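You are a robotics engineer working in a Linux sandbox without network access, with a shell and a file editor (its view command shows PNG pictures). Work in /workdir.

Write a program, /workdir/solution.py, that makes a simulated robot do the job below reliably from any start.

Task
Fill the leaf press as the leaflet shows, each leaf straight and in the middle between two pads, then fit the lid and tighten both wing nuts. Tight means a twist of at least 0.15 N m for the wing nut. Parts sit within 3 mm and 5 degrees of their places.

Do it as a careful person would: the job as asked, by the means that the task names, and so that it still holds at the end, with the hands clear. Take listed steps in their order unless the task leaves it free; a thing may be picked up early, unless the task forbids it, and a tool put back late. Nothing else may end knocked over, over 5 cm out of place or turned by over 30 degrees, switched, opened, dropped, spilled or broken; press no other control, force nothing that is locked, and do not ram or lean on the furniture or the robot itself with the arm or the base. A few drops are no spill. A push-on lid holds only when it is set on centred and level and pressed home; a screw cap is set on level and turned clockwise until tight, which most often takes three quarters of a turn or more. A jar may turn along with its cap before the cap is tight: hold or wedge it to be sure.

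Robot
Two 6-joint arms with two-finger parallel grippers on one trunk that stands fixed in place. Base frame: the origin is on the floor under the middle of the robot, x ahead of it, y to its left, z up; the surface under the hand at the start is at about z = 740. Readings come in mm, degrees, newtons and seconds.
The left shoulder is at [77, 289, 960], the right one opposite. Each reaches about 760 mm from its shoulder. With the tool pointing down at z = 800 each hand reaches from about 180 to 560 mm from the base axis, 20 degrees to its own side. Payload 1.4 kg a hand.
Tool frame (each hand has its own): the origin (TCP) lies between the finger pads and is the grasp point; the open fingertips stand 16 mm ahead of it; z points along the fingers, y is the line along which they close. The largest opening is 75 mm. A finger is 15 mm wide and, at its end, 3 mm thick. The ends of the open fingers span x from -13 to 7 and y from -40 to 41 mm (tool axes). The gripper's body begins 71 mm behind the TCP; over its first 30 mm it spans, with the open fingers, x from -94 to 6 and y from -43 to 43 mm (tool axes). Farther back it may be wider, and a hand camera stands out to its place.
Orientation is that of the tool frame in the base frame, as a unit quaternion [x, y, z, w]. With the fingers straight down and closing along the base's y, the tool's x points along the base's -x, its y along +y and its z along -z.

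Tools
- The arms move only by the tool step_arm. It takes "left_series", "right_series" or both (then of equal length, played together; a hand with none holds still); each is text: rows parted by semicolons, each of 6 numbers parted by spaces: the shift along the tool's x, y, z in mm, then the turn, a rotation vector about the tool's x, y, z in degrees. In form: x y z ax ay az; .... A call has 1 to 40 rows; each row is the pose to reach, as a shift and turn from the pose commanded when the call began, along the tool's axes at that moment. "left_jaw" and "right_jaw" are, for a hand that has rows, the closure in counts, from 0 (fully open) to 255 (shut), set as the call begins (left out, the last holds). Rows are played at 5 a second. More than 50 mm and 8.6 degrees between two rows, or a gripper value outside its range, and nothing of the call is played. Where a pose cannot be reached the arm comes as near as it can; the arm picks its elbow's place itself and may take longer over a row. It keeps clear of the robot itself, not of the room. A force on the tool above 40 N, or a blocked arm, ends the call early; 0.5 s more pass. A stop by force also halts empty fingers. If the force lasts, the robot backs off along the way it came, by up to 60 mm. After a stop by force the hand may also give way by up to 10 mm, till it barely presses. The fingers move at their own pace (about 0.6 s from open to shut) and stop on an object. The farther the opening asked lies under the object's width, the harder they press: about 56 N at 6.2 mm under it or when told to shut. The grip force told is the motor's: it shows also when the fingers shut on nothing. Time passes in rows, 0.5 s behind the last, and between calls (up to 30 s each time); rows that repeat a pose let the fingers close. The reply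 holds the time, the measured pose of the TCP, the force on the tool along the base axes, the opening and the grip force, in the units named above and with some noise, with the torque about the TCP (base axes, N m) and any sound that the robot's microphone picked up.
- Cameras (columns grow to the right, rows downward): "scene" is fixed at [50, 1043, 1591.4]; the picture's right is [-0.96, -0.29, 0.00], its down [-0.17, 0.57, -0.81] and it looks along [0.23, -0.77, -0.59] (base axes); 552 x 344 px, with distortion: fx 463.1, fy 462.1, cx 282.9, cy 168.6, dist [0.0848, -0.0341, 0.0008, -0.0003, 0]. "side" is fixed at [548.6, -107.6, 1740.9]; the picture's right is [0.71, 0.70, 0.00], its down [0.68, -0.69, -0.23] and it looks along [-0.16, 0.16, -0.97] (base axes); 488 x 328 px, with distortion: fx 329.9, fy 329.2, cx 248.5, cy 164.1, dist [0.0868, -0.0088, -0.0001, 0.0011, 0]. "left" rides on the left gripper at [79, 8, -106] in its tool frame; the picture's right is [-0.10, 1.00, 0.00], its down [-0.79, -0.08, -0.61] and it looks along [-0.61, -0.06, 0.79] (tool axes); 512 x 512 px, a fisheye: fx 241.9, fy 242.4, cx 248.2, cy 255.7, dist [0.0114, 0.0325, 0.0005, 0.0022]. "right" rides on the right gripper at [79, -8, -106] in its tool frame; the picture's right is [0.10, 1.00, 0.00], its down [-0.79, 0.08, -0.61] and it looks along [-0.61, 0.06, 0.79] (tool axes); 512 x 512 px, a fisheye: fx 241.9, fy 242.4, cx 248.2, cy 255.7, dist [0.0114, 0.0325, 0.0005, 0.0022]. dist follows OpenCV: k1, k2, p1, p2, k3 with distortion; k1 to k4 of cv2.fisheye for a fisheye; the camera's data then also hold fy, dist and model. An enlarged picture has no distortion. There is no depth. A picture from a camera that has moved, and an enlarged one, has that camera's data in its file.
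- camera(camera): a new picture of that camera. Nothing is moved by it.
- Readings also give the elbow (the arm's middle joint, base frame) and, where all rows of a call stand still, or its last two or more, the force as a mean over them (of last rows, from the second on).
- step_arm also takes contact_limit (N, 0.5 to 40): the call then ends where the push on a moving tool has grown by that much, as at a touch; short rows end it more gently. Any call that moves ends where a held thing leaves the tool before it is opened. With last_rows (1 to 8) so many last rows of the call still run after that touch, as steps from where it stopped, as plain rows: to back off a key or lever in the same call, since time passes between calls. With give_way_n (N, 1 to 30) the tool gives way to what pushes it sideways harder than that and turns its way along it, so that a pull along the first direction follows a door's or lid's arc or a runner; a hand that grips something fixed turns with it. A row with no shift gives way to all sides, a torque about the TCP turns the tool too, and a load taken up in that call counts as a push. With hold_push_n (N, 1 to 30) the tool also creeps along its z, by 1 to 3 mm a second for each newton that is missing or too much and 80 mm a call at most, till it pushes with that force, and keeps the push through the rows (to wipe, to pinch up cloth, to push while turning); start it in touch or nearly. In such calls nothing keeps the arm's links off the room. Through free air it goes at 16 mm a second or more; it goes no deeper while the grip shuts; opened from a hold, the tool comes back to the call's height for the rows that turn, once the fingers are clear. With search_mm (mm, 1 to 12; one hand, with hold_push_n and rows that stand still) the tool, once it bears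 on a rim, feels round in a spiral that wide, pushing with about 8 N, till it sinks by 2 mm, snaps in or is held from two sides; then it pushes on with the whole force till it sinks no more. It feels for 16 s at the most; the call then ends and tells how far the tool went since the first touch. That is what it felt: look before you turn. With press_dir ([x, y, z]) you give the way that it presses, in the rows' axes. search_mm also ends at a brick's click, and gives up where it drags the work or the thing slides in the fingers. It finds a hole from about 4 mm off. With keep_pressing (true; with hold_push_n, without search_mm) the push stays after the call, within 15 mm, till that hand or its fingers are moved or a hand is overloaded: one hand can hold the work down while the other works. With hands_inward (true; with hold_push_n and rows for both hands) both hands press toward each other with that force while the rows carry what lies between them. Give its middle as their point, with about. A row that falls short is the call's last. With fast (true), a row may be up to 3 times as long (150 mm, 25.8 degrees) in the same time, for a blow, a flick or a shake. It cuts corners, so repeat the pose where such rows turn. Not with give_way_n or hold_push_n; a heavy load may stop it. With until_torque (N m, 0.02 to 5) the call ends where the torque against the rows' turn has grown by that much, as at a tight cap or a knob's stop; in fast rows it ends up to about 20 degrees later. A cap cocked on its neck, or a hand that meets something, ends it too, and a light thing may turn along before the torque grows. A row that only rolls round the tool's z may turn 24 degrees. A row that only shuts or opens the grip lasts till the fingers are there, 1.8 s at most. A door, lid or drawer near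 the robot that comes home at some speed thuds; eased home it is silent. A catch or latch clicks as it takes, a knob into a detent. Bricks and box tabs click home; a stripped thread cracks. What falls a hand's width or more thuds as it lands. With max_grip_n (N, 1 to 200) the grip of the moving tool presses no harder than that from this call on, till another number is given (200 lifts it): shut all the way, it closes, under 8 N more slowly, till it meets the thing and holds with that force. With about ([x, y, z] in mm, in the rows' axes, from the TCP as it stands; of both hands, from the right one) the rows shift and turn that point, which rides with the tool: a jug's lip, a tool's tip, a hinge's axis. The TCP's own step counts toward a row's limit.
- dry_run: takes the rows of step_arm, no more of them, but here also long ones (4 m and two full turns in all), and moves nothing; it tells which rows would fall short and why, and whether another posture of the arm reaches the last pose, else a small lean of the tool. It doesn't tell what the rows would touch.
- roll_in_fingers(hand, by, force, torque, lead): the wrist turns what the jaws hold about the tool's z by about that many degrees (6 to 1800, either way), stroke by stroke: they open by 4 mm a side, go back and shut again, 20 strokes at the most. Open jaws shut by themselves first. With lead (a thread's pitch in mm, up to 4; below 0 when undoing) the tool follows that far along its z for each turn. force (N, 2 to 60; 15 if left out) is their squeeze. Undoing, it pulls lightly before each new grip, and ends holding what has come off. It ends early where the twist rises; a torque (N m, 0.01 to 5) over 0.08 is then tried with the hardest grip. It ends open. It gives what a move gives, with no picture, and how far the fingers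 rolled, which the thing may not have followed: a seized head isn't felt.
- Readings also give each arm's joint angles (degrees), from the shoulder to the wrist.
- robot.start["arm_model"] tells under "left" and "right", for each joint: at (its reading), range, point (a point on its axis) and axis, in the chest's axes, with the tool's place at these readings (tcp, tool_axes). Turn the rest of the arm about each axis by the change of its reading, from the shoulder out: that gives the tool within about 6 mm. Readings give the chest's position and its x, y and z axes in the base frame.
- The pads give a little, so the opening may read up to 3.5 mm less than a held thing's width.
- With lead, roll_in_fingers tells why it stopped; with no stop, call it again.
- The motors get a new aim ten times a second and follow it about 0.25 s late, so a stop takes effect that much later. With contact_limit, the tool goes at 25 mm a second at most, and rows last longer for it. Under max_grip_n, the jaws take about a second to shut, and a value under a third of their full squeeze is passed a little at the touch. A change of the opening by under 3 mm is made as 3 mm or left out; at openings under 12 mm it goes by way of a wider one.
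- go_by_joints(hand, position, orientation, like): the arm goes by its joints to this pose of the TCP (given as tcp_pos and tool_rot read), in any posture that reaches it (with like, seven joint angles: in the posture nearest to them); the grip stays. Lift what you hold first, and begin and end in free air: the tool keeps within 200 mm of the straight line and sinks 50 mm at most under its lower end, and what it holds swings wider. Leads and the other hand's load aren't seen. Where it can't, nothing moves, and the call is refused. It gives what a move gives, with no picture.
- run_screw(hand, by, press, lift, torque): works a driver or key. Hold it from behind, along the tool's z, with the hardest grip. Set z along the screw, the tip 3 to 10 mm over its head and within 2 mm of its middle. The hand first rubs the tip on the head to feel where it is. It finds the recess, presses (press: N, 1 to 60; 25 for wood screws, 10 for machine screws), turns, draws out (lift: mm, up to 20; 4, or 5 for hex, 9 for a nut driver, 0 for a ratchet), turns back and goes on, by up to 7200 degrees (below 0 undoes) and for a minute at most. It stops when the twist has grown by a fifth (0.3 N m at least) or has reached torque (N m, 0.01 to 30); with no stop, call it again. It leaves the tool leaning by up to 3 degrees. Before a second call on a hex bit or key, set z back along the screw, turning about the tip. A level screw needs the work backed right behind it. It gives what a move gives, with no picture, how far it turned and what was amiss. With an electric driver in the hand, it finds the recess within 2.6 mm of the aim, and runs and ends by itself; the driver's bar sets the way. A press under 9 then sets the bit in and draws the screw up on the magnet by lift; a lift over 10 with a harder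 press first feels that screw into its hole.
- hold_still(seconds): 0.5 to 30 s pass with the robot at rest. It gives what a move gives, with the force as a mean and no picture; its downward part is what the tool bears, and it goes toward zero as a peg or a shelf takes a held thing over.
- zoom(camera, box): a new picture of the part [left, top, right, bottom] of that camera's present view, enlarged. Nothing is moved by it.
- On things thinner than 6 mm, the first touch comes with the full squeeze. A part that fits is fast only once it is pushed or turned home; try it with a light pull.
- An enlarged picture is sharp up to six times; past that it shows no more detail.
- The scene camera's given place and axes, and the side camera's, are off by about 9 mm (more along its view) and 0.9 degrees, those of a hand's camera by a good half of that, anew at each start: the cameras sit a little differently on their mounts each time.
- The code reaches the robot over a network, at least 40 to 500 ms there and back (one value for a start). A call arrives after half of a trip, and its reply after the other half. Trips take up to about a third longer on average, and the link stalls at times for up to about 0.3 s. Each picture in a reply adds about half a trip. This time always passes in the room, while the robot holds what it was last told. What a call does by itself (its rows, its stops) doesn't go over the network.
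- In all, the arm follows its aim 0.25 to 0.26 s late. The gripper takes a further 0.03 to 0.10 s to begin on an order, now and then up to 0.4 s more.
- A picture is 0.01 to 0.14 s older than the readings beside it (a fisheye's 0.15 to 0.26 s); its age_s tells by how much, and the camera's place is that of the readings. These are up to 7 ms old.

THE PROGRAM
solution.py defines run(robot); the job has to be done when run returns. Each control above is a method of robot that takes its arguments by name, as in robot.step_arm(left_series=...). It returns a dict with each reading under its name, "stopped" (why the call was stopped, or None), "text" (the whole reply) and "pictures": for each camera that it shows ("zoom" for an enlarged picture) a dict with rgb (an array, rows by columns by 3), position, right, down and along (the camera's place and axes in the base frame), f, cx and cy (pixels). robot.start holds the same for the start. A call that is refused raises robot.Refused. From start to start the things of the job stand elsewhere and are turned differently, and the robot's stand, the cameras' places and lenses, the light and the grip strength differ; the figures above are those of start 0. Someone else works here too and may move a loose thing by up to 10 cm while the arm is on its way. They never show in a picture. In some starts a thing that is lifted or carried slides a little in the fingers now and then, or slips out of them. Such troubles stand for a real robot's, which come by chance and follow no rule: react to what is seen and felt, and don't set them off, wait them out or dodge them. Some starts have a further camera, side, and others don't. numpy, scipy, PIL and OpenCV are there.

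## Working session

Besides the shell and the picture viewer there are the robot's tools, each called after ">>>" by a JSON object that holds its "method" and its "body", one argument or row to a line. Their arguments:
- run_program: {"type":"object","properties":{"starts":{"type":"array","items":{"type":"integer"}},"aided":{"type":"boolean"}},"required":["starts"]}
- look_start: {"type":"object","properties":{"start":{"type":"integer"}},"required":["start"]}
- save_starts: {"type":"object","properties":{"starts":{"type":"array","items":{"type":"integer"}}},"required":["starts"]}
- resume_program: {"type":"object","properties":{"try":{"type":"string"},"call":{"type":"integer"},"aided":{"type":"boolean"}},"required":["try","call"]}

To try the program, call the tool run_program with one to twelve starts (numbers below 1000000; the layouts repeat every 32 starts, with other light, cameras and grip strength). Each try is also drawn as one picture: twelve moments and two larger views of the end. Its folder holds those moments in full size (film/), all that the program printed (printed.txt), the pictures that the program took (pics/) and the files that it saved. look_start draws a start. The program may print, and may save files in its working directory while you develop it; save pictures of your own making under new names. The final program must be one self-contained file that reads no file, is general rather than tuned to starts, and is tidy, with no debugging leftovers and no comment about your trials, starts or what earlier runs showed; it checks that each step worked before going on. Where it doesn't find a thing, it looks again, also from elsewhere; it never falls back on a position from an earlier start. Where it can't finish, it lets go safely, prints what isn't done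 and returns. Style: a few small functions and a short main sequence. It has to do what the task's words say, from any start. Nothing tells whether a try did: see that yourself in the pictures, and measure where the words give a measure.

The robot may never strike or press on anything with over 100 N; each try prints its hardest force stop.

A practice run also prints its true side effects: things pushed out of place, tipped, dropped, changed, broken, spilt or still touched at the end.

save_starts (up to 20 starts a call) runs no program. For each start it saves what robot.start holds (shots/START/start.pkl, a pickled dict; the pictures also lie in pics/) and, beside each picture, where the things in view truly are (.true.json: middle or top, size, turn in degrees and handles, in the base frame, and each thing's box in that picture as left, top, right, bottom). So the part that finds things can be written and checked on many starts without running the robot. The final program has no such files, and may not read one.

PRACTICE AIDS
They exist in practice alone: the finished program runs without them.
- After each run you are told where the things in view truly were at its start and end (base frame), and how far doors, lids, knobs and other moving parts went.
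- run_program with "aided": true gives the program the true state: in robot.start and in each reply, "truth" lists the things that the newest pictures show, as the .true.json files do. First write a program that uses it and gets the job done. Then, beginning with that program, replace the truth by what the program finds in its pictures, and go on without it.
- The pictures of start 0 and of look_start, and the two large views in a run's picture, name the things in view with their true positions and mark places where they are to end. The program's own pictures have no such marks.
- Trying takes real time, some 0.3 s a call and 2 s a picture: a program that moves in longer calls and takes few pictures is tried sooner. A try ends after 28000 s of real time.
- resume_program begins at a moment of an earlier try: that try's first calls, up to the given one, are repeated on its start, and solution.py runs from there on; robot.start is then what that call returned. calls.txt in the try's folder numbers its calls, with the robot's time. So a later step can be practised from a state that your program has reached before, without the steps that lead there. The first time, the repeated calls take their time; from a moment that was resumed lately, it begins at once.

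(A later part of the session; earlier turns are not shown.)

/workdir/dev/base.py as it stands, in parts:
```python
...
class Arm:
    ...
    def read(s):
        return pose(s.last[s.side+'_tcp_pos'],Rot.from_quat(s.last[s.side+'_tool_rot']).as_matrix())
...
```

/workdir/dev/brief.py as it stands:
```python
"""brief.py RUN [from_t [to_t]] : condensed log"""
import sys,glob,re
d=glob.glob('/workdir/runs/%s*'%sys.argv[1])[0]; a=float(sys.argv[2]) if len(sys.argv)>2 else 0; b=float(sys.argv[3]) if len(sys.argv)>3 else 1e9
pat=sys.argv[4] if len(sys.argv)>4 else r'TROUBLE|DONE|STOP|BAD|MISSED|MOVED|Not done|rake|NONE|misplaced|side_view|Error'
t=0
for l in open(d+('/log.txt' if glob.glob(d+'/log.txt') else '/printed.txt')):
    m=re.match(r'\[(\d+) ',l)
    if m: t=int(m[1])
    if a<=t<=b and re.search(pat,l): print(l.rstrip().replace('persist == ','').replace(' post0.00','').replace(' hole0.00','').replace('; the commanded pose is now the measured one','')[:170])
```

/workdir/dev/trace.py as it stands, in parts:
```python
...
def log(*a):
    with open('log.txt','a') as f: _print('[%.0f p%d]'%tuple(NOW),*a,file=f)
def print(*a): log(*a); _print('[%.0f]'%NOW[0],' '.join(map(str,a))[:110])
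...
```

>>> {"method": "run_program", "body": {
  "starts": [0,1,3,6,8,10,20,29]
}}

```text
start 0: the program ran to its end; ended at 1914 s after 842 calls; force stops 0; side effects: none; picture: runs/025_start0/film.png
truly, at the start (base frame, mm): press base middle [344.0, 53.0, 769.0], turned -7.0 degrees; blotting pad middle [379.0, 247.0, 754.0], turned -76.0 degrees; red oak leaf middle [353.0, -104.0, 753.0], turned -108.0 degrees; blotting pad middle [461.0, 268.0, 754.0], turned -76.0 degrees; yellow beech leaf middle [433.0, -130.0, 753.0], turned -108.0 degrees; blotting pad middle [544.0, 289.0, 754.0], turned -76.0 degrees; green salal leaf middle [272.0, -77.0, 753.0], turned -108.0 degrees; blotting pad middle [626.0, 310.0, 754.0], turned -76.0 degrees; press lid middle [514.0, -156.0, 758.0], turned -108.0 degrees; wing nut middle [418.0, 127.0, 750.0], turned -93.0 degrees; wing nut middle [477.0, 35.0, 746.0], turned -25.0 degrees; leaf rest middle [393.0, -117.0, 746.0], turned -108.0 degrees; pad rest middle [502.0, 279.0, 746.0], turned -76.0 degrees; leaf press leaflet middle [741.0, -59.0, 873.0], turned -99.0 degrees
truly, at the end (base frame, mm): press base middle [420.0, 20.0, 769.0], turned -92.0 degrees; blotting pad middle [419.0, 20.0, 756.0], turned -92.0 degrees; red oak leaf middle [419.0, 20.0, 760.0], turned -92.0 degrees; blotting pad middle [421.0, 20.0, 763.0], turned 88.0 degrees; yellow beech leaf middle [421.0, 18.0, 766.0], turned -92.0 degrees; blotting pad middle [421.0, 19.0, 769.0], turned 88.0 degrees; green salal leaf middle [421.0, 20.0, 772.0], turned -92.0 degrees; blotting pad middle [421.0, 20.0, 775.0], turned 88.0 degrees; press lid middle [421.0, 20.0, 784.0], turned -92.0 degrees; wing nut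 middle [418.0, 127.0, 750.0], turned -93.0 degrees; wing nut middle [477.0, 35.0, 746.0], turned -25.0 degrees; oak tray middle [375.0, 590.0, 751.0], turned -90.0 degrees; pad rest middle [502.0, 279.0, 746.0], turned -76.0 degrees; blue t-shirt middle [498.0, -569.0, 742.0], its own corners (two of the hem, then the upper outer ends) [[246.0, -436.0, 742.0], [292.0, -766.0, 742.0], [647.0, -803.0, 743.0], [577.0, -303.0, 743.0]], the middle of its top edge [699.0, -541.0, 742.0], 100% lying open; leaf rest middle [393.0, -117.0, 746.0], turned -108.0 degrees; twin vase middle [557.0, 600.0, 789.0], turned -90.0 degrees
[143] Trying again, because the left arm was stopped on its way: stopped in row 11 (left hand): the held thing left 
[765] Trying again, because the right hand does not hold the part as it should.
[802] Trying again, because the right arm was stopped as it rose: stopped in row 4 (right hand): the held thing left
[843] Trying again, because the right hand cannot reach its aim.
[1031] Trying again, because no wing nut can be taken by its hub.
[1156] Trying again, because no wing nut can be taken by its hub.
[1281] Trying again, because no wing nut can be taken by its hub.
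[1406] Trying again, because no wing nut can be taken by its hub.
[1531] Trying again, because no wing nut can be taken by its hub.
[1656] Trying again, because no wing nut can be taken by its hub.
[1781] Trying again, because no wing nut can be taken by its hub.
[1904] Not done, because no wing nut can be taken by its hub.

start 1: the program ran to its end; ended at 1668 s after 700 calls; force stops 0; side effects: none; picture: runs/025_start1/film.png
truly, at the start (base frame, mm): press base middle [381.0, 120.0, 769.0], turned 149.0 degrees; blotting pad middle [283.0, 421.0, 754.0], turned -94.0 degrees; red oak leaf middle [357.0, -75.0, 753.0], turned -91.0 degrees; blotting pad middle [368.0, 415.0, 754.0], turned -94.0 degrees; yellow beech leaf middle [442.0, -77.0, 753.0], turned -91.0 degrees; blotting pad middle [453.0, 409.0, 754.0], turned -94.0 degrees; green salal leaf middle [272.0, -73.0, 753.0], turned -91.0 degrees; blotting pad middle [538.0, 403.0, 754.0], turned -94.0 degrees; press lid middle [526.0, -78.0, 758.0], turned -91.0 degrees; wing nut middle [452.0, 228.0, 746.0], turned 162.0 degrees; wing nut middle [567.0, 253.0, 750.0], turned -86.0 degrees; leaf rest middle [399.0, -76.0, 746.0], turned -91.0 degrees; pad rest middle [410.0, 412.0, 746.0], turned -94.0 degrees; oak tray middle [375.0, 690.0, 751.0], turned -90.0 degrees; twin vase middle [557.0, 700.0, 789.0], turned -90.0 degrees; blue t-shirt middle [498.0, -469.0, 742.0], its own corners (two of the hem, then the upper outer ends) [[246.0, -336.0, 742.0], [292.0, -666.0, 742.0], [647.0, -703.0, 743.0], [577.0, -203.0, 743.0]], the middle of its top edge [699.0, -441.0, 742.0], 100% lying open
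truly, at the end (base frame, mm): press base middle [290.0, 89.0, 769.0], turned 85.0 degrees; blotting pad middle [289.0, 88.0, 756.0], turned -95.0 degrees; red oak leaf middle [290.0, 89.0, 759.0], turned -95.0 degrees; blotting pad middle [290.0, 88.0, 762.0], turned 86.0 degrees; yellow beech leaf middle [288.0, 89.0, 764.0], turned -95.0 degrees; blotting pad middle [290.0, 88.0, 767.0], turned 84.0 degrees; green salal leaf middle [290.0, 85.0, 770.0], turned -95.0 degrees; blotting pad middle [291.0, 90.0, 773.0], turned 86.0 degrees; press lid middle [290.0, 90.0, 782.0], turned 86.0 degrees; wing nut middle [295.0, 155.0, 798.0], turned -139.0 degrees; wing nut middle [284.0, 24.0, 797.0], turned 2.0 degrees; pad rest middle [410.0, 412.0, 746.0], turned -94.0 degrees; blue t-shirt middle [498.0, -469.0, 742.0], its own corners (two of the hem, then the upper outer ends) [[246.0, -336.0, 742.0], [292.0, -666.0, 742.0], [647.0, -703.0, 743.0], [577.0, -203.0, 743.0]], the middle of its top edge [699.0, -441.0, 742.0], 100% lying open; oak tray middle [375.0, 690.0, 751.0], turned -90.0 degrees; leaf rest middle [399.0, -76.0, 746.0], turned -91.0 degrees; twin vase middle [557.0, 700.0, 789.0], turned -90.0 degrees

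start 3: the program ran to its end; ended at 212 s after 95 calls; force stops 0; side effects: none; picture: runs/025_start3/film.png
truly, at the start (base frame, mm): press base middle [447.0, 158.0, 769.0], turned -157.0 degrees; blotting pad middle [352.0, 374.0, 754.0], turned -96.0 degrees; red oak leaf middle [420.0, 16.0, 753.0], turned -102.0 degrees; blotting pad middle [437.0, 366.0, 754.0], turned -96.0 degrees; yellow beech leaf middle [503.0, -1.0, 753.0], turned -102.0 degrees; blotting pad middle [522.0, 358.0, 754.0], turned -96.0 degrees; green salal leaf middle [336.0, 33.0, 753.0], turned -102.0 degrees; blotting pad middle [606.0, 349.0, 754.0], turned -96.0 degrees; press lid middle [561.0, -43.0, 758.0], turned 123.0 degrees; wing nut middle [610.0, 221.0, 750.0], turned -121.0 degrees; wing nut middle [564.0, 158.0, 750.0], turned -58.0 degrees; blue t-shirt middle [548.0, -469.0, 742.0], its own corners (two of the hem, then the upper outer ends) [[296.0, -336.0, 742.0], [342.0, -666.0, 742.0], [697.0, -703.0, 743.0], [627.0, -203.0, 743.0]], the middle of its top edge [749.0, -441.0, 742.0], 100% lying open; oak tray middle [425.0, 690.0, 751.0], turned -90.0 degrees; pad rest middle [479.0, 362.0, 746.0], turned -96.0 degrees
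truly, at the end (base frame, mm): press base middle [312.0, -123.0, 769.0], turned -90.0 degrees; blotting pad middle [352.0, 374.0, 754.0], turned -96.0 degrees; red oak leaf middle [420.0, 16.0, 753.0], turned -102.0 degrees; blotting pad middle [437.0, 366.0, 754.0], turned -96.0 degrees; yellow beech leaf middle [503.0, -1.0, 753.0], turned -102.0 degrees; blotting pad middle [522.0, 358.0, 754.0], turned -96.0 degrees; green salal leaf middle [336.0, 33.0, 753.0], turned -102.0 degrees; blotting pad middle [606.0, 349.0, 754.0], turned -96.0 degrees; press lid middle [561.0, -43.0, 758.0], turned 123.0 degrees; wing nut middle [610.0, 221.0, 750.0], turned -121.0 degrees; wing nut middle [564.0, 158.0, 750.0], turned -58.0 degrees; pad rest middle [479.0, 362.0, 746.0], turned -96.0 degrees; blue t-shirt middle [548.0, -469.0, 742.0], its own corners (two of the hem, then the upper outer ends) [[296.0, -336.0, 742.0], [342.0, -666.0, 742.0], [697.0, -703.0, 743.0], [627.0, -203.0, 743.0]], the middle of its top edge [749.0, -441.0, 742.0], 100% lying open; oak tray middle [425.0, 690.0, 751.0], turned -90.0 degrees
[203] Not done, because the right hand cannot get near enough to look.

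start 6: the program ran to its end; ended at 1733 s after 782 calls; force stops 0; side effects: none; picture: runs/025_start6/film.png
truly, at the start (base frame, mm): press base middle [400.0, 161.0, 769.0], turned -55.0 degrees; blotting pad middle [330.0, 339.0, 754.0], turned -87.0 degrees; red oak leaf middle [419.0, -72.0, 753.0], turned -92.0 degrees; blotting pad middle [414.0, 344.0, 754.0], turned -87.0 degrees; yellow beech leaf middle [504.0, -75.0, 753.0], turned -92.0 degrees; blotting pad middle [499.0, 349.0, 754.0], turned -87.0 degrees; green salal leaf middle [334.0, -69.0, 753.0], turned -92.0 degrees; blotting pad middle [584.0, 354.0, 754.0], turned -87.0 degrees; press lid middle [599.0, -36.0, 757.0], turned 80.0 degrees; wing nut middle [536.0, 138.0, 746.0], turned 84.0 degrees; wing nut middle [597.0, 88.0, 750.0], turned -82.0 degrees; pad rest middle [457.0, 347.0, 746.0], turned -87.0 degrees; leaf rest middle [461.0, -73.0, 746.0], turned -92.0 degrees
truly, at the end (base frame, mm): press base middle [333.0, 85.0, 769.0], turned -93.0 degrees; blotting pad middle [333.0, 84.0, 756.0], turned -92.0 degrees; red oak leaf middle [344.0, 81.0, 760.0], turned -101.0 degrees; blotting pad middle [332.0, 85.0, 763.0], turned 87.0 degrees; yellow beech leaf middle [333.0, 86.0, 766.0], turned -93.0 degrees; blotting pad middle [333.0, 86.0, 769.0], turned 87.0 degrees; green salal leaf middle [326.0, 83.0, 772.0], turned -88.0 degrees; blotting pad middle [333.0, 85.0, 775.0], turned 88.0 degrees; press lid middle [333.0, 85.0, 783.0], turned 88.0 degrees; wing nut middle [336.0, 151.0, 800.0], turned 60.0 degrees; wing nut middle [330.0, 19.0, 798.0], turned 86.0 degrees; pad rest middle [457.0, 347.0, 746.0], turned -87.0 degrees; blue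 t-shirt middle [548.0, -519.0, 742.0], its own corners (two of the hem, then the upper outer ends) [[296.0, -386.0, 742.0], [342.0, -716.0, 742.0], [697.0, -753.0, 743.0], [627.0, -253.0, 743.0]], the middle of its top edge [749.0, -491.0, 742.0], 100% lying open; oak tray middle [425.0, 640.0, 751.0], turned -90.0 degrees; leaf rest middle [461.0, -73.0, 746.0], turned -92.0 degrees; twin vase middle [607.0, 650.0, 789.0], turned -90.0 degrees
[454] Trying again, because the yellow leaf cannot be brought over the middle of the press.
[541] Trying again, because the yellow leaf is not between the fingers.

start 8: the program ran to its end; ended at 1740 s after 828 calls; force stops 0; side effects: none; picture: runs/025_start8/film.png
truly, at the start (base frame, mm): press base middle [447.0, 99.0, 769.0], turned -32.0 degrees; blotting pad middle [409.0, 308.0, 754.0], turned -91.0 degrees; red oak leaf middle [465.0, -181.0, 753.0], turned -79.0 degrees; blotting pad middle [494.0, 306.0, 754.0], turned -91.0 degrees; yellow beech leaf middle [548.0, -164.0, 753.0], turned -79.0 degrees; blotting pad middle [579.0, 305.0, 754.0], turned -91.0 degrees; green salal leaf middle [382.0, -198.0, 753.0], turned -79.0 degrees; blotting pad middle [664.0, 304.0, 754.0], turned -91.0 degrees; press lid middle [662.0, -93.0, 754.0], turned 119.0 degrees; wing nut middle [578.0, 48.0, 746.0], turned -67.0 degrees; wing nut middle [660.0, 39.0, 750.0], turned -124.0 degrees; leaf rest middle [507.0, -172.0, 746.0], turned -79.0 degrees; oak tray middle [475.0, 590.0, 751.0], turned -90.0 degrees; pad rest middle [536.0, 306.0, 746.0], turned -91.0 degrees
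truly, at the end (base frame, mm): press base middle [371.0, 3.0, 769.0], turned -95.0 degrees; blotting pad middle [372.0, 4.0, 756.0], turned -94.0 degrees; red oak leaf middle [366.0, 0.0, 759.0], turned 67.0 degrees; blotting pad middle [370.0, 4.0, 762.0], turned -94.0 degrees; yellow beech leaf middle [369.0, 6.0, 765.0], turned 86.0 degrees; blotting pad middle [370.0, 4.0, 768.0], turned -94.0 degrees; green salal leaf middle [373.0, 4.0, 771.0], turned 88.0 degrees; blotting pad middle [372.0, 4.0, 774.0], turned -94.0 degrees; press lid middle [371.0, 4.0, 783.0], turned 86.0 degrees; wing nut middle [377.0, 68.0, 800.0], turned -133.0 degrees; wing nut middle [366.0, -63.0, 797.0], turned 3.0 degrees; pad rest middle [536.0, 306.0, 746.0], turned -91.0 degrees; oak tray middle [475.0, 590.0, 751.0], turned -90.0 degrees; leaf rest middle [487.0, -180.0, 746.0], turned -78.0 degrees; blue t-shirt middle [598.0, -569.0, 742.0], its own corners (two of the hem, then the upper outer ends) [[346.0, -436.0, 742.0], [392.0, -766.0, 742.0], [747.0, -803.0, 743.0], [677.0, -303.0, 743.0]], the middle of its top edge [799.0, -541.0, 742.0], 100% lying open; twin vase middle [657.0, 600.0, 789.0], turned -90.0 degrees
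[806] Trying again, because the lid cannot be picked up.

start 10: the program ran to its end; ended at 1432 s after 710 calls; force stops 0; side effects: none; picture: runs/025_start10/film.png
truly, at the start (base frame, mm): press base middle [306.0, 40.0, 769.0], turned 106.0 degrees; blotting pad middle [298.0, 308.0, 754.0], turned -92.0 degrees; red oak leaf middle [367.0, -123.0, 753.0], turned -82.0 degrees; blotting pad middle [383.0, 305.0, 754.0], turned -92.0 degrees; yellow beech leaf middle [452.0, -112.0, 753.0], turned -82.0 degrees; blotting pad middle [468.0, 303.0, 754.0], turned -92.0 degrees; green salal leaf middle [283.0, -134.0, 753.0], turned -82.0 degrees; blotting pad middle [553.0, 301.0, 754.0], turned -92.0 degrees; press lid middle [555.0, -132.0, 758.0], turned -77.0 degrees; wing nut middle [462.0, 102.0, 750.0], turned -86.0 degrees; wing nut middle [563.0, 61.0, 746.0], turned -174.0 degrees; leaf rest middle [409.0, -117.0, 746.0], turned -82.0 degrees; oak tray middle [375.0, 590.0, 751.0], turned -90.0 degrees; pad rest middle [425.0, 304.0, 746.0], turned -92.0 degrees; twin vase middle [557.0, 600.0, 789.0], turned -90.0 degrees; blue t-shirt middle [498.0, -569.0, 742.0], its own corners (two of the hem, then the upper outer ends) [[246.0, -436.0, 742.0], [292.0, -766.0, 742.0], [647.0, -803.0, 743.0], [577.0, -303.0, 743.0]], the middle of its top edge [699.0, -541.0, 742.0], 100% lying open
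truly, at the end (base frame, mm): press base middle [313.0, 34.0, 769.0], turned 75.0 degrees; blotting pad middle [314.0, 35.0, 756.0], turned -106.0 degrees; red oak leaf middle [313.0, 30.0, 760.0], turned 68.0 degrees; blotting pad middle [312.0, 36.0, 763.0], turned -105.0 degrees; yellow beech leaf middle [307.0, 34.0, 766.0], turned 87.0 degrees; blotting pad middle [313.0, 35.0, 769.0], turned -106.0 degrees; green salal leaf middle [319.0, 34.0, 772.0], turned 77.0 degrees; blotting pad middle [314.0, 35.0, 775.0], turned -105.0 degrees; press lid middle [313.0, 35.0, 783.0], turned -104.0 degrees; wing nut middle [330.0, 98.0, 800.0], turned -172.0 degrees; wing nut middle [296.0, -30.0, 798.0], turned -5.0 degrees; pad rest middle [425.0, 304.0, 746.0], turned -92.0 degrees; oak tray middle [375.0, 590.0, 751.0], turned -90.0 degrees; blue t-shirt middle [498.0, -569.0, 742.0], its own corners (two of the hem, then the upper outer ends) [[246.0, -436.0, 742.0], [292.0, -766.0, 742.0], [647.0, -803.0, 743.0], [577.0, -303.0, 743.0]], the middle of its top edge [699.0, -541.0, 742.0], 100% lying open; leaf rest middle [410.0, -116.0, 746.0], turned -82.0 degrees; twin vase middle [557.0, 600.0, 789.0], turned -90.0 degrees
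[282] Trying again, because the red leaf cannot be brought over the middle of the press.
[455] Trying again, because the yellow leaf cannot be brought over the middle of the press.

start 20: the program ran to its end; ended at 180 s after 91 calls; force stops 0; side effects: none; picture: runs/025_start20/film.png
truly, at the start (base frame, mm): press base middle [344.0, 140.0, 769.0], turned -168.0 degrees; blotting pad middle [273.0, 357.0, 754.0], turned -83.0 degrees; red oak leaf middle [371.0, -61.0, 753.0], turned -93.0 degrees; blotting pad middle [358.0, 367.0, 754.0], turned -83.0 degrees; yellow beech leaf middle [456.0, -66.0, 753.0], turned -93.0 degrees; blotting pad middle [442.0, 376.0, 754.0], turned -83.0 degrees; green salal leaf middle [286.0, -56.0, 753.0], turned -93.0 degrees; blotting pad middle [527.0, 386.0, 754.0], turned -83.0 degrees; press lid middle [541.0, -72.0, 758.0], turned -93.0 degrees; wing nut middle [553.0, 245.0, 746.0], turned -114.0 degrees; wing nut middle [545.0, 156.0, 746.0], turned -4.0 degrees; leaf rest middle [413.0, -64.0, 746.0], turned -93.0 degrees; pad rest middle [400.0, 371.0, 746.0], turned -83.0 degrees
truly, at the end (base frame, mm): press base middle [290.0, 106.0, 769.0], turned -99.0 degrees; blotting pad middle [273.0, 357.0, 754.0], turned -83.0 degrees; red oak leaf middle [371.0, -61.0, 753.0], turned -93.0 degrees; blotting pad middle [358.0, 367.0, 754.0], turned -83.0 degrees; yellow beech leaf middle [456.0, -66.0, 753.0], turned -93.0 degrees; blotting pad middle [442.0, 376.0, 754.0], turned -83.0 degrees; green salal leaf middle [286.0, -56.0, 753.0], turned -93.0 degrees; blotting pad middle [527.0, 386.0, 754.0], turned -83.0 degrees; press lid middle [541.0, -72.0, 758.0], turned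 -93.0 degrees; wing nut middle [553.0, 245.0, 746.0], turned -114.0 degrees; wing nut middle [545.0, 156.0, 746.0], turned -4.0 degrees; pad rest middle [400.0, 371.0, 746.0], turned -83.0 degrees; blue t-shirt middle [498.0, -469.0, 742.0], its own corners (two of the hem, then the upper outer ends) [[246.0, -336.0, 742.0], [292.0, -666.0, 742.0], [647.0, -703.0, 743.0], [577.0, -203.0, 743.0]], the middle of its top edge [699.0, -441.0, 742.0], 100% lying open; oak tray middle [375.0, 690.0, 751.0], turned -90.0 degrees; leaf rest middle [413.0, -64.0, 746.0], turned -93.0 degrees; twin vase middle [557.0, 700.0, 789.0], turned -90.0 degrees
[171] Not done, because the left hand cannot get near enough to look.

start 29: the program ran to its end; ended at 1503 s after 811 calls; force stops 0; side effects: none; picture: runs/025_start29/film.png
truly, at the start (base frame, mm): press base middle [404.0, 21.0, 769.0], turned -107.0 degrees; blotting pad middle [384.0, 314.0, 754.0], turned -93.0 degrees; red oak leaf middle [460.0, -183.0, 753.0], turned -82.0 degrees; blotting pad middle [469.0, 310.0, 754.0], turned -93.0 degrees; yellow beech leaf middle [544.0, -171.0, 753.0], turned -82.0 degrees; blotting pad middle [554.0, 306.0, 754.0], turned -93.0 degrees; green salal leaf middle [376.0, -196.0, 753.0], turned -82.0 degrees; blotting pad middle [639.0, 302.0, 754.0], turned -93.0 degrees; press lid middle [675.0, -109.0, 752.0], turned -47.0 degrees; wing nut middle [695.0, 176.0, 746.0], turned -15.0 degrees; wing nut middle [588.0, 110.0, 750.0], turned -104.0 degrees; oak tray middle [475.0, 590.0, 751.0], turned -90.0 degrees; pad rest middle [512.0, 308.0, 746.0], turned -93.0 degrees; leaf rest middle [502.0, -177.0, 746.0], turned -82.0 degrees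; twin vase middle [657.0, 600.0, 789.0], turned -90.0 degrees
truly, at the end (base frame, mm): press base middle [402.0, 22.0, 769.0], turned -107.0 degrees; blotting pad middle [401.0, 22.0, 756.0], turned -107.0 degrees; red oak leaf middle [402.0, 21.0, 760.0], turned 73.0 degrees; blotting pad middle [401.0, 22.0, 763.0], turned -107.0 degrees; yellow beech leaf middle [403.0, 20.0, 766.0], turned 73.0 degrees; blotting pad middle [401.0, 21.0, 769.0], turned -107.0 degrees; green salal leaf middle [402.0, 21.0, 772.0], turned 73.0 degrees; blotting pad middle [402.0, 22.0, 776.0], turned -107.0 degrees; press lid middle [667.0, -115.0, 746.0], turned -42.0 degrees; wing nut middle [695.0, 176.0, 746.0], turned -15.0 degrees; wing nut middle [588.0, 110.0, 750.0], turned -104.0 degrees; pad rest middle [511.0, 308.0, 746.0], turned -93.0 degrees; oak tray middle [475.0, 590.0, 751.0], turned -90.0 degrees; leaf rest middle [487.0, -191.0, 746.0], turned -89.0 degrees; blue t-shirt middle [599.0, -569.0, 742.0], its own corners (two of the hem, then the upper outer ends) [[346.0, -436.0, 742.0], [392.0, -766.0, 742.0], [747.0, -803.0, 743.0], [677.0, -303.0, 743.0]], the middle of its top edge [799.0, -541.0, 742.0], 100% lying open; twin vase middle [657.0, 600.0, 789.0], turned -90.0 degrees
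[270] Trying again, because the red leaf cannot be brought over the middle of the press.
[787] Trying again, because the lid cannot be picked up.
[962] Trying again, because the lid cannot be picked up.
[1138] Trying again, because the lid cannot be picked up.
[1316] Trying again, because the lid cannot be picked up.
[1495] Not done, because the lid cannot be picked up.
```

```bash
cd /workdir; for s in 1 6 8 10; do echo "=== $s"; python3 dev/brief.py 025_start$s 0 9999 'misplaced .*leaf|DONE|TROUBLE|STOP|TIGHT|has_nut|fit_stack' | cut -c1-150; done
```

```text
=== 1
[172 p33] DONE place_press  call 83 cpu 7
[236 p48] DONE free_the_leaves  call 115 cpu 9
[298 p57] DONE add_layer pad call 145 cpu 11
[341 p65] misplaced red leaf OK [-0.32 -0.77 -0.76 -0.48  0.17  0.06] s0.99 r0.12
[341 p65] DONE add_layer red leaf call 167 cpu 14
[409 p74] DONE add_layer pad call 197 cpu 16
[474 p86] misplaced yellow leaf OK [-0.26 -1.63 -2.23 -0.66  1.3   0.13] s1.00 r0.10
[474 p86] DONE add_layer yellow leaf call 231 cpu 19
[536 p95] DONE add_layer pad call 259 cpu 22
[586 p104] misplaced green leaf OK [ 0.21 -0.08 -0.33 -0.23  0.49 -0.09] s1.00 r0.09
[586 p104] DONE add_layer green leaf call 284 cpu 25
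[680 p118] DONE add_layer pad call 329 cpu 29
[750 p127] DONE add_layer lid call 360 cpu 31
[854 p138] has_nut left 66.0 True
[927 p149] has_nut left -66.0 True
[927 p149] DONE add_nuts  call 440 cpu 39
[937 p150] fit_stack right (283.9 97.4 743.3 y88.9 t2.5) s0.60
[1222 p166] DONE screw_down  call 540 cpu 43
[1227 p167] fit_stack left (280.9 103.6 738.1 y90.1 t0.6) s0.76
[1588 p187] note right STOP stopped in row 24 (right hand): the torque grew by the amount asked
[1589 p187] note right STOP stopped in row 2 (right hand): the torque grew by the amount asked
[1590 p187] stroke right turns 9.17 TIGHT
[1592 p187] DONE screw_down  call 669 cpu 54
[1599 p188] fit_stack right (279.3 99.9 742.8 y88.9 t3.1) s0.68
[1651 p191] note left STOP stopped in row 6 (left hand): the torque grew by the amount asked
[1652 p191] note left STOP stopped in row 3 (left hand): the torque grew by the amount asked
[1654 p191] stroke left turns 8.11 TIGHT
[1656 p191] DONE screw_down  call 695 cpu 55
=== 6
[148 p31] DONE place_press  call 80 cpu 7
[209 p46] DONE free_the_leaves  call 112 cpu 9
[266 p56] DONE add_layer pad call 142 cpu 12
[322 p66] misplaced red leaf OK [ 1.03  0.05 -0.02 -0.97  0.3   0.12] s0.97 r0.15
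[322 p66] DONE add_layer red leaf call 171 cpu 15
[390 p76] DONE add_layer pad call 203 cpu 17
[454 p86] TROUBLE in lay_leaf : the yellow leaf cannot be brought over the middle of the press
[509 p95] misplaced yellow leaf BAD [ 0.31  2.25 -1.4  -0.69  1.29  0.08] s0.99 r0.11
[541 p97] TROUBLE in pick : the yellow leaf is not between the fingers
[603 p106] misplaced yellow leaf OK [ 0.57  1.77 -2.29  0.53 -1.15  0.24] s0.99 r0.10
[603 p106] DONE add_layer yellow leaf call 304 cpu 30
[668 p117] DONE add_layer pad call 336 cpu 34
[715 p126] misplaced green leaf OK [-0.7  -1.36  0.35 -0.45  0.29 -0.16] s1.00 r0.10
[715 p126] DONE add_layer green leaf call 361 cpu 37
[778 p137] DONE add_layer pad call 391 cpu 41
[869 p149] DONE add_layer lid call 436 cpu 44
[1015 p162] has_nut left 66.0 True
[1110 p176] has_nut left -66.0 True
[1110 p176] DONE add_nuts  call 547 cpu 57
[1121 p177] fit_stack right (340.3 33.6 759.6 y92.1 t9.6) s0.74
[1130 p179] fit_stack right (321.4 78.9 743.7 y89.8 t2.6) s0.55
[1365 p193] note left STOP stopped in row 5 (left hand): the torque grew by the amount asked
[1366 p193] note left STOP stopped in row 3 (left hand): the torque grew by the amount asked
[1367 p193] stroke left turns 6.08 TIGHT
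[1369 p193] DONE screw_down  call 642 cpu 62
[1376 p194] fit_stack left (324.2 86.5 739.9 y88.8 t0.4) s0.82
[1678 p212] note right STOP stopped in row 12 (right hand): the torque grew by the amount asked
[1680 p212] note right STOP stopped in row 2 (right hand): the torque grew by the amount asked
[1681 p212] stroke right turns 7.95 TIGHT
[1683 p212] DONE screw_down  call 758 cpu 69
[1688 p213] fit_stack right (324.5 79.1 740.8 y88.0 t0.8) s0.65
[1716 p215] note left STOP stopped in row 5 (left hand): the torque grew by the amount asked
[1718 p215] note left STOP stopped in row 3 (left hand): the torque grew by the amount asked
[1719 p215] stroke left turns 6.15 TIGHT
[1721 p215] DONE screw_down  call 777 cpu 70
=== 8
[134 p31] DONE place_press  call 77 cpu 6
[191 p46] DONE free_the_leaves  call 109 cpu 8
[250 p56] DONE add_layer pad call 141 cpu 11
[308 p66] misplaced red leaf BAD [-0.9  -2.6  -0.63  0.07 -0.3  -0.39] s0.97 r0.14
[354 p74] misplaced red leaf OK [ 0.03  0.03 -0.72  0.03  0.48 -0.39] s0.97 r0.15
[354 p74] DONE add_layer red leaf call 195 cpu 16
[412 p84] DONE add_layer pad call 227 cpu 19
[460 p92] misplaced yellow leaf BAD [-0.47 -2.52 -2.3   0.11 -1.25  0.38] s0.99 r0.11
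[503 p99] misplaced yellow leaf OK [ 0.7   0.37 -2.45 -0.42  1.67  0.03] s1.00 r0.10
[503 p99] DONE add_layer yellow leaf call 273 cpu 24
[562 p109] DONE add_layer pad call 305 cpu 28
[620 p119] misplaced green leaf OK [ 0.66  0.42 -0.25  0.48 -0.12  0.51] s1.00 r0.10
[620 p119] DONE add_layer green leaf call 334 cpu 31
[702 p133] DONE add_layer pad call 379 cpu 36
[806 p158] TROUBLE in fetch : the lid cannot be picked up
[902 p174] DONE add_layer lid call 490 cpu 60
[989 p185] has_nut left 66.0 True
[1074 p201] has_nut left -66.0 True
[1074 p201] DONE add_nuts  call 580 cpu 75
[1084 p202] fit_stack right (364.8 12.2 741.8 y90.6 t1.8) s0.44
[1093 p204] fit_stack right (364.8 11.0 741.3 y90.6 t1.0) s0.54
[1326 p218] note left STOP stopped in row 5 (left hand): the torque grew by the amount asked
[1327 p218] note left STOP stopped in row 2 (left hand): the torque grew by the amount asked
[1328 p218] stroke left turns 6.08 TIGHT
[1330 p218] DONE screw_down  call 676 cpu 85
[1336 p219] fit_stack left (364.9 12.6 745.2 y89.8 t3.0) s0.52
[1686 p239] note right STOP stopped in row 23 (right hand): the torque grew by the amount asked
[1687 p239] note right STOP stopped in row 3 (right hand): the torque grew by the amount asked
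[1688 p239] stroke right turns 9.18 TIGHT
[1690 p239] DONE screw_down  call 804 cpu 115
[1696 p240] fit_stack right (359.5 7.3 744.8 y90.3 t3.7) s0.56
[1724 p242] note left STOP stopped in row 5 (left hand): the torque grew by the amount asked
[1725 p242] note left STOP stopped in row 3 (left hand): the torque grew by the amount asked
[1726 p242] stroke left turns 6.14 TIGHT
[1728 p242] DONE screw_down  call 823 cpu 116
=== 10
[137 p31] DONE place_press  call 79 cpu 6
[194 p47] DONE free_the_leaves  call 113 cpu 9
[247 p56] DONE add_layer pad call 144 cpu 11
[282 p62] TROUBLE in lay_leaf : the red leaf cannot be brought over the middle of the press
[338 p71] misplaced red leaf OK [ 0.87  0.66 -1.01  0.36 -0.37 -0.27] s0.99 r0.13
[338 p71] DONE add_layer red leaf call 190 cpu 16
[394 p80] DONE add_layer pad call 222 cpu 18
[455 p90] TROUBLE in lay_leaf : the yellow leaf cannot be brought over the middle of the press
[522 p101] misplaced yellow leaf OK [ 0.75  0.22 -2.2   0.12 -1.15  0.8 ] s0.99 r0.11
[522 p101] DONE add_layer yellow leaf call 288 cpu 25
[571 p110] DONE add_layer pad call 317 cpu 28
[617 p119] misplaced green leaf OK [-0.   -0.9  -0.04  0.5  -0.21  0.23] s1.00 r0.10
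[617 p119] DONE add_layer green leaf call 342 cpu 31
[670 p129] DONE add_layer pad call 373 cpu 34
[727 p138] DONE add_layer lid call 406 cpu 36
[785 p146] has_nut left 66.0 True
[871 p158] has_nut left -66.0 True
[871 p158] DONE add_nuts  call 482 cpu 42
[881 p159] fit_stack right (305.1 36.9 743.9 y78.8 t1.5) s0.57
[1097 p173] note left STOP stopped in row 11 (left hand): the torque grew by the amount asked
[1098 p173] note left STOP stopped in row 3 (left hand): the torque grew by the amount asked
[1099 p173] stroke left turns 6.19 TIGHT
[1101 p173] DONE screw_down  call 572 cpu 46
[1106 p174] fit_stack left (305.7 43.0 741.1 y78.5 t1.4) s0.71
[1381 p191] note right STOP stopped in row 24 (right hand): the torque grew by the amount asked
[1382 p191] note right STOP stopped in row 2 (right hand): the torque grew by the amount asked
[1384 p191] stroke right turns 7.67 TIGHT
[1386 p191] DONE screw_down  call 686 cpu 54
[1392 p192] fit_stack right (302.9 37.8 741.5 y76.7 t0.8) s0.68
[1416 p194] note left STOP stopped in row 5 (left hand): the torque grew by the amount asked
[1418 p194] note left STOP stopped in row 2 (left hand): the torque grew by the amount asked
[1419 p194] stroke left turns 6.26 TIGHT
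[1420 p194] DONE screw_down  call 705 cpu 55
```

View /workdir/runs/025_start10/film.png

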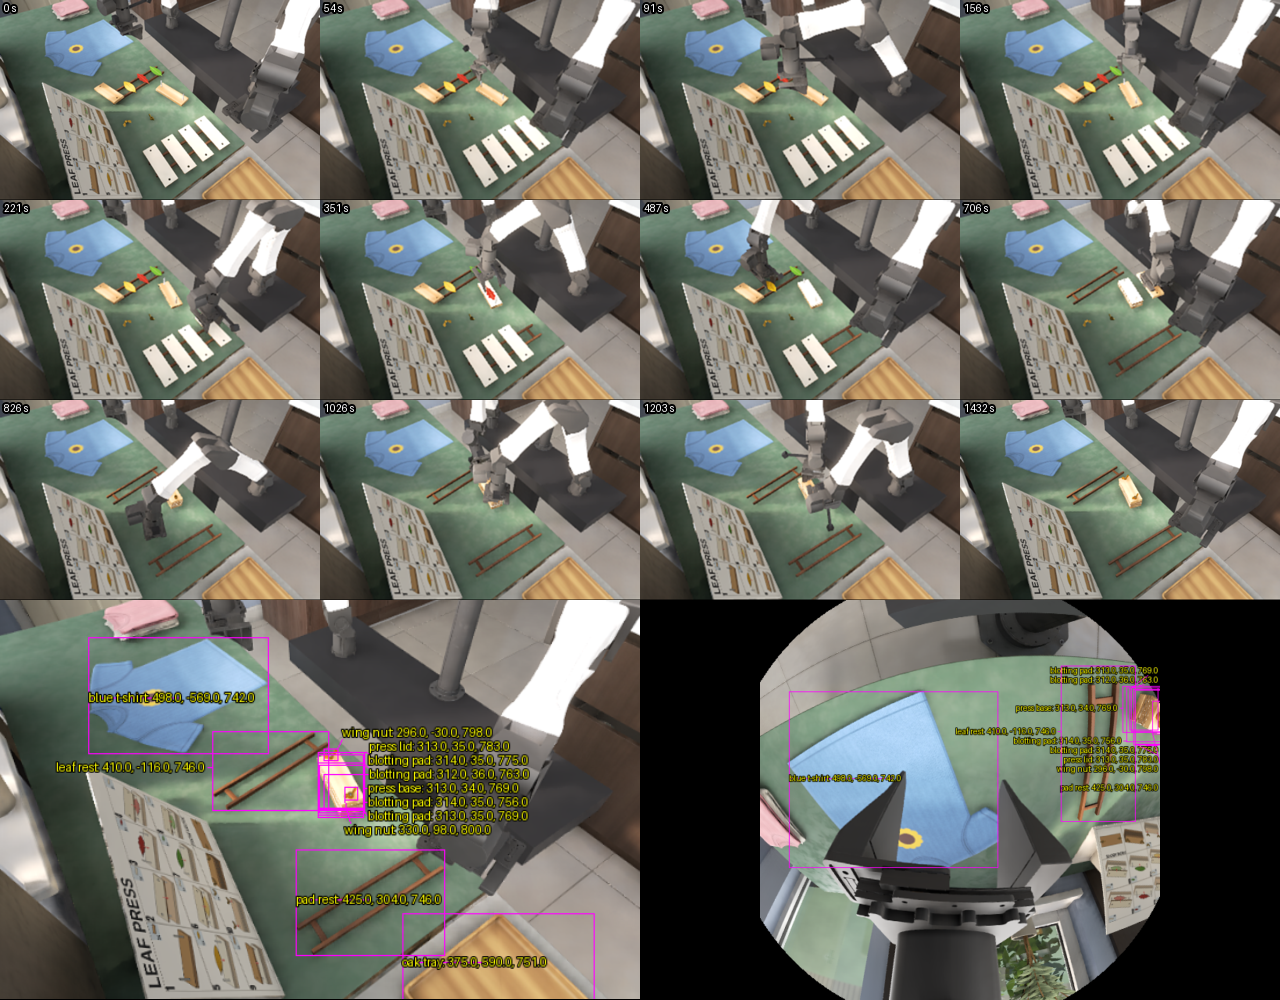

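```bash
cd /workdir; for s in 1 8 10; do echo "=== $s"; python3 - $s <<'E'
import sys,re
L=open(f'runs/025_start{sys.argv[1]}/log.txt').read().split('\n')
last=None;z=None
for l in L:
    if 'sight_upright_nut' in l: z=re.search(r'\((.*?)\)',l)[1].rsplit(' ',1)[0]
    if 'turn_about' in l: last=l.split('turn_about')[1]
    m=re.search(r'stroke (\w+) turns ([\d.]+)',l)
    if m and (float(m[2])>4.9 or float(m[2])<1.1): print(l.split()[0],m[2],'seen',z,'|',re.sub(' +',' ',last),'TIGHT'*('TIGHT' in l))
E
done; tail -12 runs/025_start10/calls.txt; sed -n 520,532p runs/025_start10/calls.txt
```

```text
=== 1
[965 0.51 seen 283.1 164.2 795.6 y58.5 |  left -184 yaw-125 F[ 1.9 -0.2 0.7] M[-0.02 0.07 0.01] w13.9 
[983 1.01 seen 283.1 164.3 794.7 y55.6 |  left -181 yaw-125 F[ 0.9 -0.6 0.6] M[-0.04 0.02 0.01] w13.9 
[1131 5.02 seen 283.1 167.0 791.9 y55.6 |  left -180 yaw-124 F[ 0. -0.1 -0.2] M[0.04 0.14 0.04] w13.9 
[1149 5.52 seen 282.6 166.7 791.1 y-123.9 |  left -181 yaw-124 F[ 0.8 -1.4 -0.1] M[-0.02 0.12 0.03] w13.9 
[1166 6.02 seen 282.6 167.1 790.5 y56.3 |  left -181 yaw-124 F[ 0.3 -0.6 0. ] M[0.07 0.08 0.06] w13.9 
[1184 6.52 seen 282.5 167.2 789.3 y-124.3 |  left -181 yaw-124 F[ 0.1 -0.4 0.2] M[0.02 0.13 0.07] w13.9 
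[1203 7.02 seen 282.5 167.7 789.3 y56.4 |  left -181 yaw-124 F[ 1.2 -0.2 0.3] M[0.08 0.17 0.05] w13.9 
[1220 7.52 seen 282.4 167.4 788.9 y-124.1 |  left -181 yaw-124 F[ 0.4 -0.4 -0.2] M[0.02 0.11 0.02] w13.9 
[1259 0.21 seen 282.1 31.3 797.1 y38.5 |  right -76 yaw-38 F[ 1.1 2.1 -2.2] M[-0.03 -0.02 -0.01] w13.9 
[1280 0.71 seen 283.5 32.5 796.3 y-36.1 |  right -182 yaw-37 F[ 0.8 1. -0.3] M[-0.05 0.08 0.01] w13.9 
[1442 5.22 seen 280.9 30.8 792.1 y-37.1 |  right -181 yaw-37 F[ 0.2 0.6 -0.2] M[ 0.06 -0.03 0.03] w13.9 
[1460 5.72 seen 280.4 30.5 791.3 y142.9 |  right -181 yaw-37 F[-0.2 0.3 -0.5] M[ 0.1 -0.08 0.04] w13.9 
[1478 6.22 seen 280.7 30.5 791.2 y-36.4 |  right -181 yaw-37 F[0.2 0.9 0.1] M[-0.04 0.02 0.05] w13.9 
[1497 6.72 seen 280.2 30.5 790.4 y143.6 |  right -181 yaw-37 F[ 1.3 1.1 -0.5] M[-0.16 0.09 0.05] w13.9 
[1515 7.23 seen 280.3 30.7 789.9 y-36.4 |  right -181 yaw-37 F[-0.4 1.6 0.2] M[-0.07 0.01 0.05] w13.9 
[1533 7.73 seen 280.2 30.6 789.2 y143.4 |  right -181 yaw-37 F[ 0.8 1.3 -1.5] M[ 0.11 -0.07 0.04] w13.9 
[1551 8.23 seen 280.9 30.6 789.6 y-36.3 |  right -181 yaw-37 F[ 0.5 1.4 -0.7] M[-0.03 0.1 0.06] w13.9 
[1569 8.73 seen 279.6 31.2 788.6 y144.2 |  right -182 yaw-37 F[-0.2 0.4 0.1] M[-0.06 0.03 0. ] w13.9 
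[1590 9.17 seen 278.8 31.3 787.8 y-36.3 |  right -25 yaw-13 F[-0.8 0.5 -0.5] M[-0.24 0.1 0. ] w13.2 TIGHT
[1636 8.02 seen 281.5 164.5 788.6 y54.6 |  left -180 yaw-125 F[ 0.5 -0.1 0.4] M[0.09 0.16 0.05] w13.9 
[1654 8.11 seen 280.7 165.0 787.6 y55.5 |  left -149 yaw22 F[1. 0.1 0.1] M[-0.15 -0.04 0.01] w13.2 TIGHT
=== 8
[1121 0.50 seen 364.7 78.3 798.3 y52.4 |  left -182 yaw-130 F[ 0.7 -0.3 0.3] M[ 0. -0.02 0.01] w13.9 
[1138 1.00 seen 364.6 79.8 796.6 y-128.9 |  left -181 yaw-129 F[ 1.3 -0.2 -0.3] M[0.02 0.03 0.07] w13.9 
[1276 5.01 seen 363.4 81.2 792.8 y51.2 |  left -181 yaw-129 F[ 0.2 -0.2 -0.3] M[-0.13 -0.11 0.06] w13.7 
[1294 5.51 seen 363.5 81.2 792.6 y51.5 |  left -181 yaw-129 F[ 0.8 -0.4 -1.4] M[-0.05 -0.1 0.04] w13.9 
[1311 6.02 seen 363.3 81.1 792.0 y-128.1 |  left -182 yaw-129 F[ 1.7 -1.1 0.7] M[-0.06 0. -0.01] w13.7 
[1328 6.08 seen 362.4 80.7 791.2 y52.9 |  left -160 yaw29 F[ 0.8 -1.2 -0.4] M[-0.11 0.05 0.01] w13.1 TIGHT
[1367 0.26 seen 362.8 -57.0 798.8 y40.0 |  right -95 yaw-55 F[ 0.9 1.5 -1.6] M[-0.04 0.05 0.04] w13.9 
[1384 0.76 seen 364.5 -56.7 798.6 y125.6 |  right -181 yaw-55 F[-0.3 0.9 -0.9] M[-0.03 -0.04 0.04] w13.7 
[1543 5.28 seen 367.2 -57.4 794.0 y-54.8 |  right -181 yaw-55 F[ 0.4 1.4 -1.4] M[-0.05 0.09 0.03] w13.9 
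[1561 5.77 seen 367.1 -58.0 793.4 y123.8 |  right -180 yaw-55 F[-0.2 2. -0.7] M[-0.05 0.07 -0.01] w13.9 
[1577 6.28 seen 366.7 -57.6 793.1 y-53.8 |  right -182 yaw-55 F[ 1.3 -0.1 -0.9] M[ 0.04 0.08 -0.02] w13.9 
[1595 6.78 seen 366.6 -58.2 792.8 y125.0 |  right -181 yaw-55 F[-1. 1.5 -1.9] M[0.05 0. 0.02] w13.9 
[1613 7.28 seen 366.3 -58.3 792.5 y-54.1 |  right -182 yaw-54 F[-1.4 0.5 0.6] M[ 0.09 -0.09 0.02] w13.7 
[1633 7.78 seen 365.1 -58.1 791.6 y-54.4 |  right -181 yaw-54 F[ 0. 1.8 -0.8] M[ 0.08 -0.1 0.06] w13.9 
[1651 8.28 seen 364.9 -58.0 791.3 y126.6 |  right -182 yaw-55 F[0.3 0.9 0.5] M[ 0.07 -0.08 0.05] w13.7 
[1670 8.78 seen 364.9 -58.1 790.9 y-54.4 |  right -181 yaw-55 F[ 0.2 0.4 -1.1] M[0.05 0.08 0.04] w13.9 
[1688 9.18 seen 363.9 -57.9 790.3 y126.8 |  right -40 yaw-16 F[-1.3 -1.6 -0.5] M[-0.17 0.03 0.01] w13.0 TIGHT
[1726 6.14 seen 363.7 73.6 792.3 y48.0 |  left -159 yaw26 F[ 0.8 -0.1 -0.9] M[-0.23 -0.11 0. ] w13.0 TIGHT
=== 10
[908 0.51 seen 315.6 103.5 797.5 y52.3 |  left -184 yaw-131 F[ 1.3 -0.7 -0.7] M[-0.03 0.01 0.01] w13.9 
[923 1.01 seen 315.5 104.2 796.7 y-130.3 |  left -181 yaw-131 F[ 0.6 -0.4 -0.1] M[0.01 0.08 0.02] w13.6 
[1052 5.01 seen 314.4 106.0 793.3 y-131.6 |  left -180 yaw-131 F[ 0.5 -0.6 -1.7] M[-0.05 0.02 0.03] w13.9 
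[1067 5.52 seen 313.7 106.6 792.6 y51.1 |  left -182 yaw-131 F[ 1.1 1.1 -1.9] M[ 0.05 -0.01 0. ] w13.6 
[1086 6.02 seen 313.5 106.6 791.9 y-130.0 |  left -181 yaw-131 F[ 0.5 0.6 -0.5] M[-0.09 -0.07 0.05] w13.6 
[1099 6.19 seen 314.2 106.9 791.2 y49.2 |  left -121 yaw-11 F[ 0.7 1.2 -0.3] M[-0.07 -0.05 -0.01] w13.0 TIGHT
[1133 0.21 seen 292.1 -25.2 797.1 y32.5 |  right -77 yaw-44 F[ 0.5 0.7 -0.4] M[-0.05 0.01 0.06] w13.9 
[1149 0.71 seen 291.8 -25.0 797.8 y-42.6 |  right -181 yaw-44 F[-0.1 0.3 0.2] M[ 0.13 -0.06 0.04] w13.9 
[1299 5.22 seen 288.9 -26.9 793.4 y-43.1 |  right -181 yaw-43 F[-0.3 0.8 0.3] M[ 0.08 -0.06 0.03] w13.9 
[1315 5.72 seen 288.7 -27.0 793.3 y137.2 |  right -181 yaw-44 F[0.2 0.2 0.2] M[-0.05 0.13 0.02] w13.9 
[1331 6.22 seen 288.5 -27.0 792.3 y-42.5 |  right -181 yaw-43 F[ 1. 0.8 -0.3] M[0.13 0. 0.06] w13.9 
[1349 6.72 seen 288.5 -26.9 791.8 y136.7 |  right -181 yaw-43 F[2.1 1.2 0.5] M[0. 0.02 0.06] w13.9 
[1365 7.22 seen 288.2 -26.8 791.4 y-42.7 |  right -181 yaw-43 F[ 0.3 0.8 -0.7] M[0. 0.03 0.05] w13.9 
[1384 7.67 seen 288.0 -26.9 790.8 y137.8 |  right -23 yaw-21 F[ 0.2 -0.3 0. ] M[-0.22 0.07 0.02] w13.3 TIGHT
[1419 6.26 seen 316.2 102.4 791.6 y13.9 |  left -121 yaw-12 F[1. 0.2 0. ] M[-0.17 0.02 0.01] w13.0 TIGHT
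699 1409.5 s zoom
700 1412.2 s step_arm
701 1414.6 s step_arm
702 1416.5 s step_arm
703 1417.5 s step_arm
704 1418.9 s step_arm
705 1420.5 s step_arm
706 1423.7 s step_arm
707 1425.0 s step_arm
708 1427.0 s step_arm
709 1427.8 s step_arm
710 1431.9 s step_arm
520 970.0 s step_arm
521 973.2 s step_arm
522 973.3 s zoom
523 976.0 s step_arm
524 978.5 s step_arm
525 984.5 s step_arm
526 985.9 s step_arm
527 989.1 s step_arm
528 989.4 s zoom
529 991.9 s step_arm
530 994.2 s step_arm
531 996.8 s step_arm
532 1002.8 s step_arm
```

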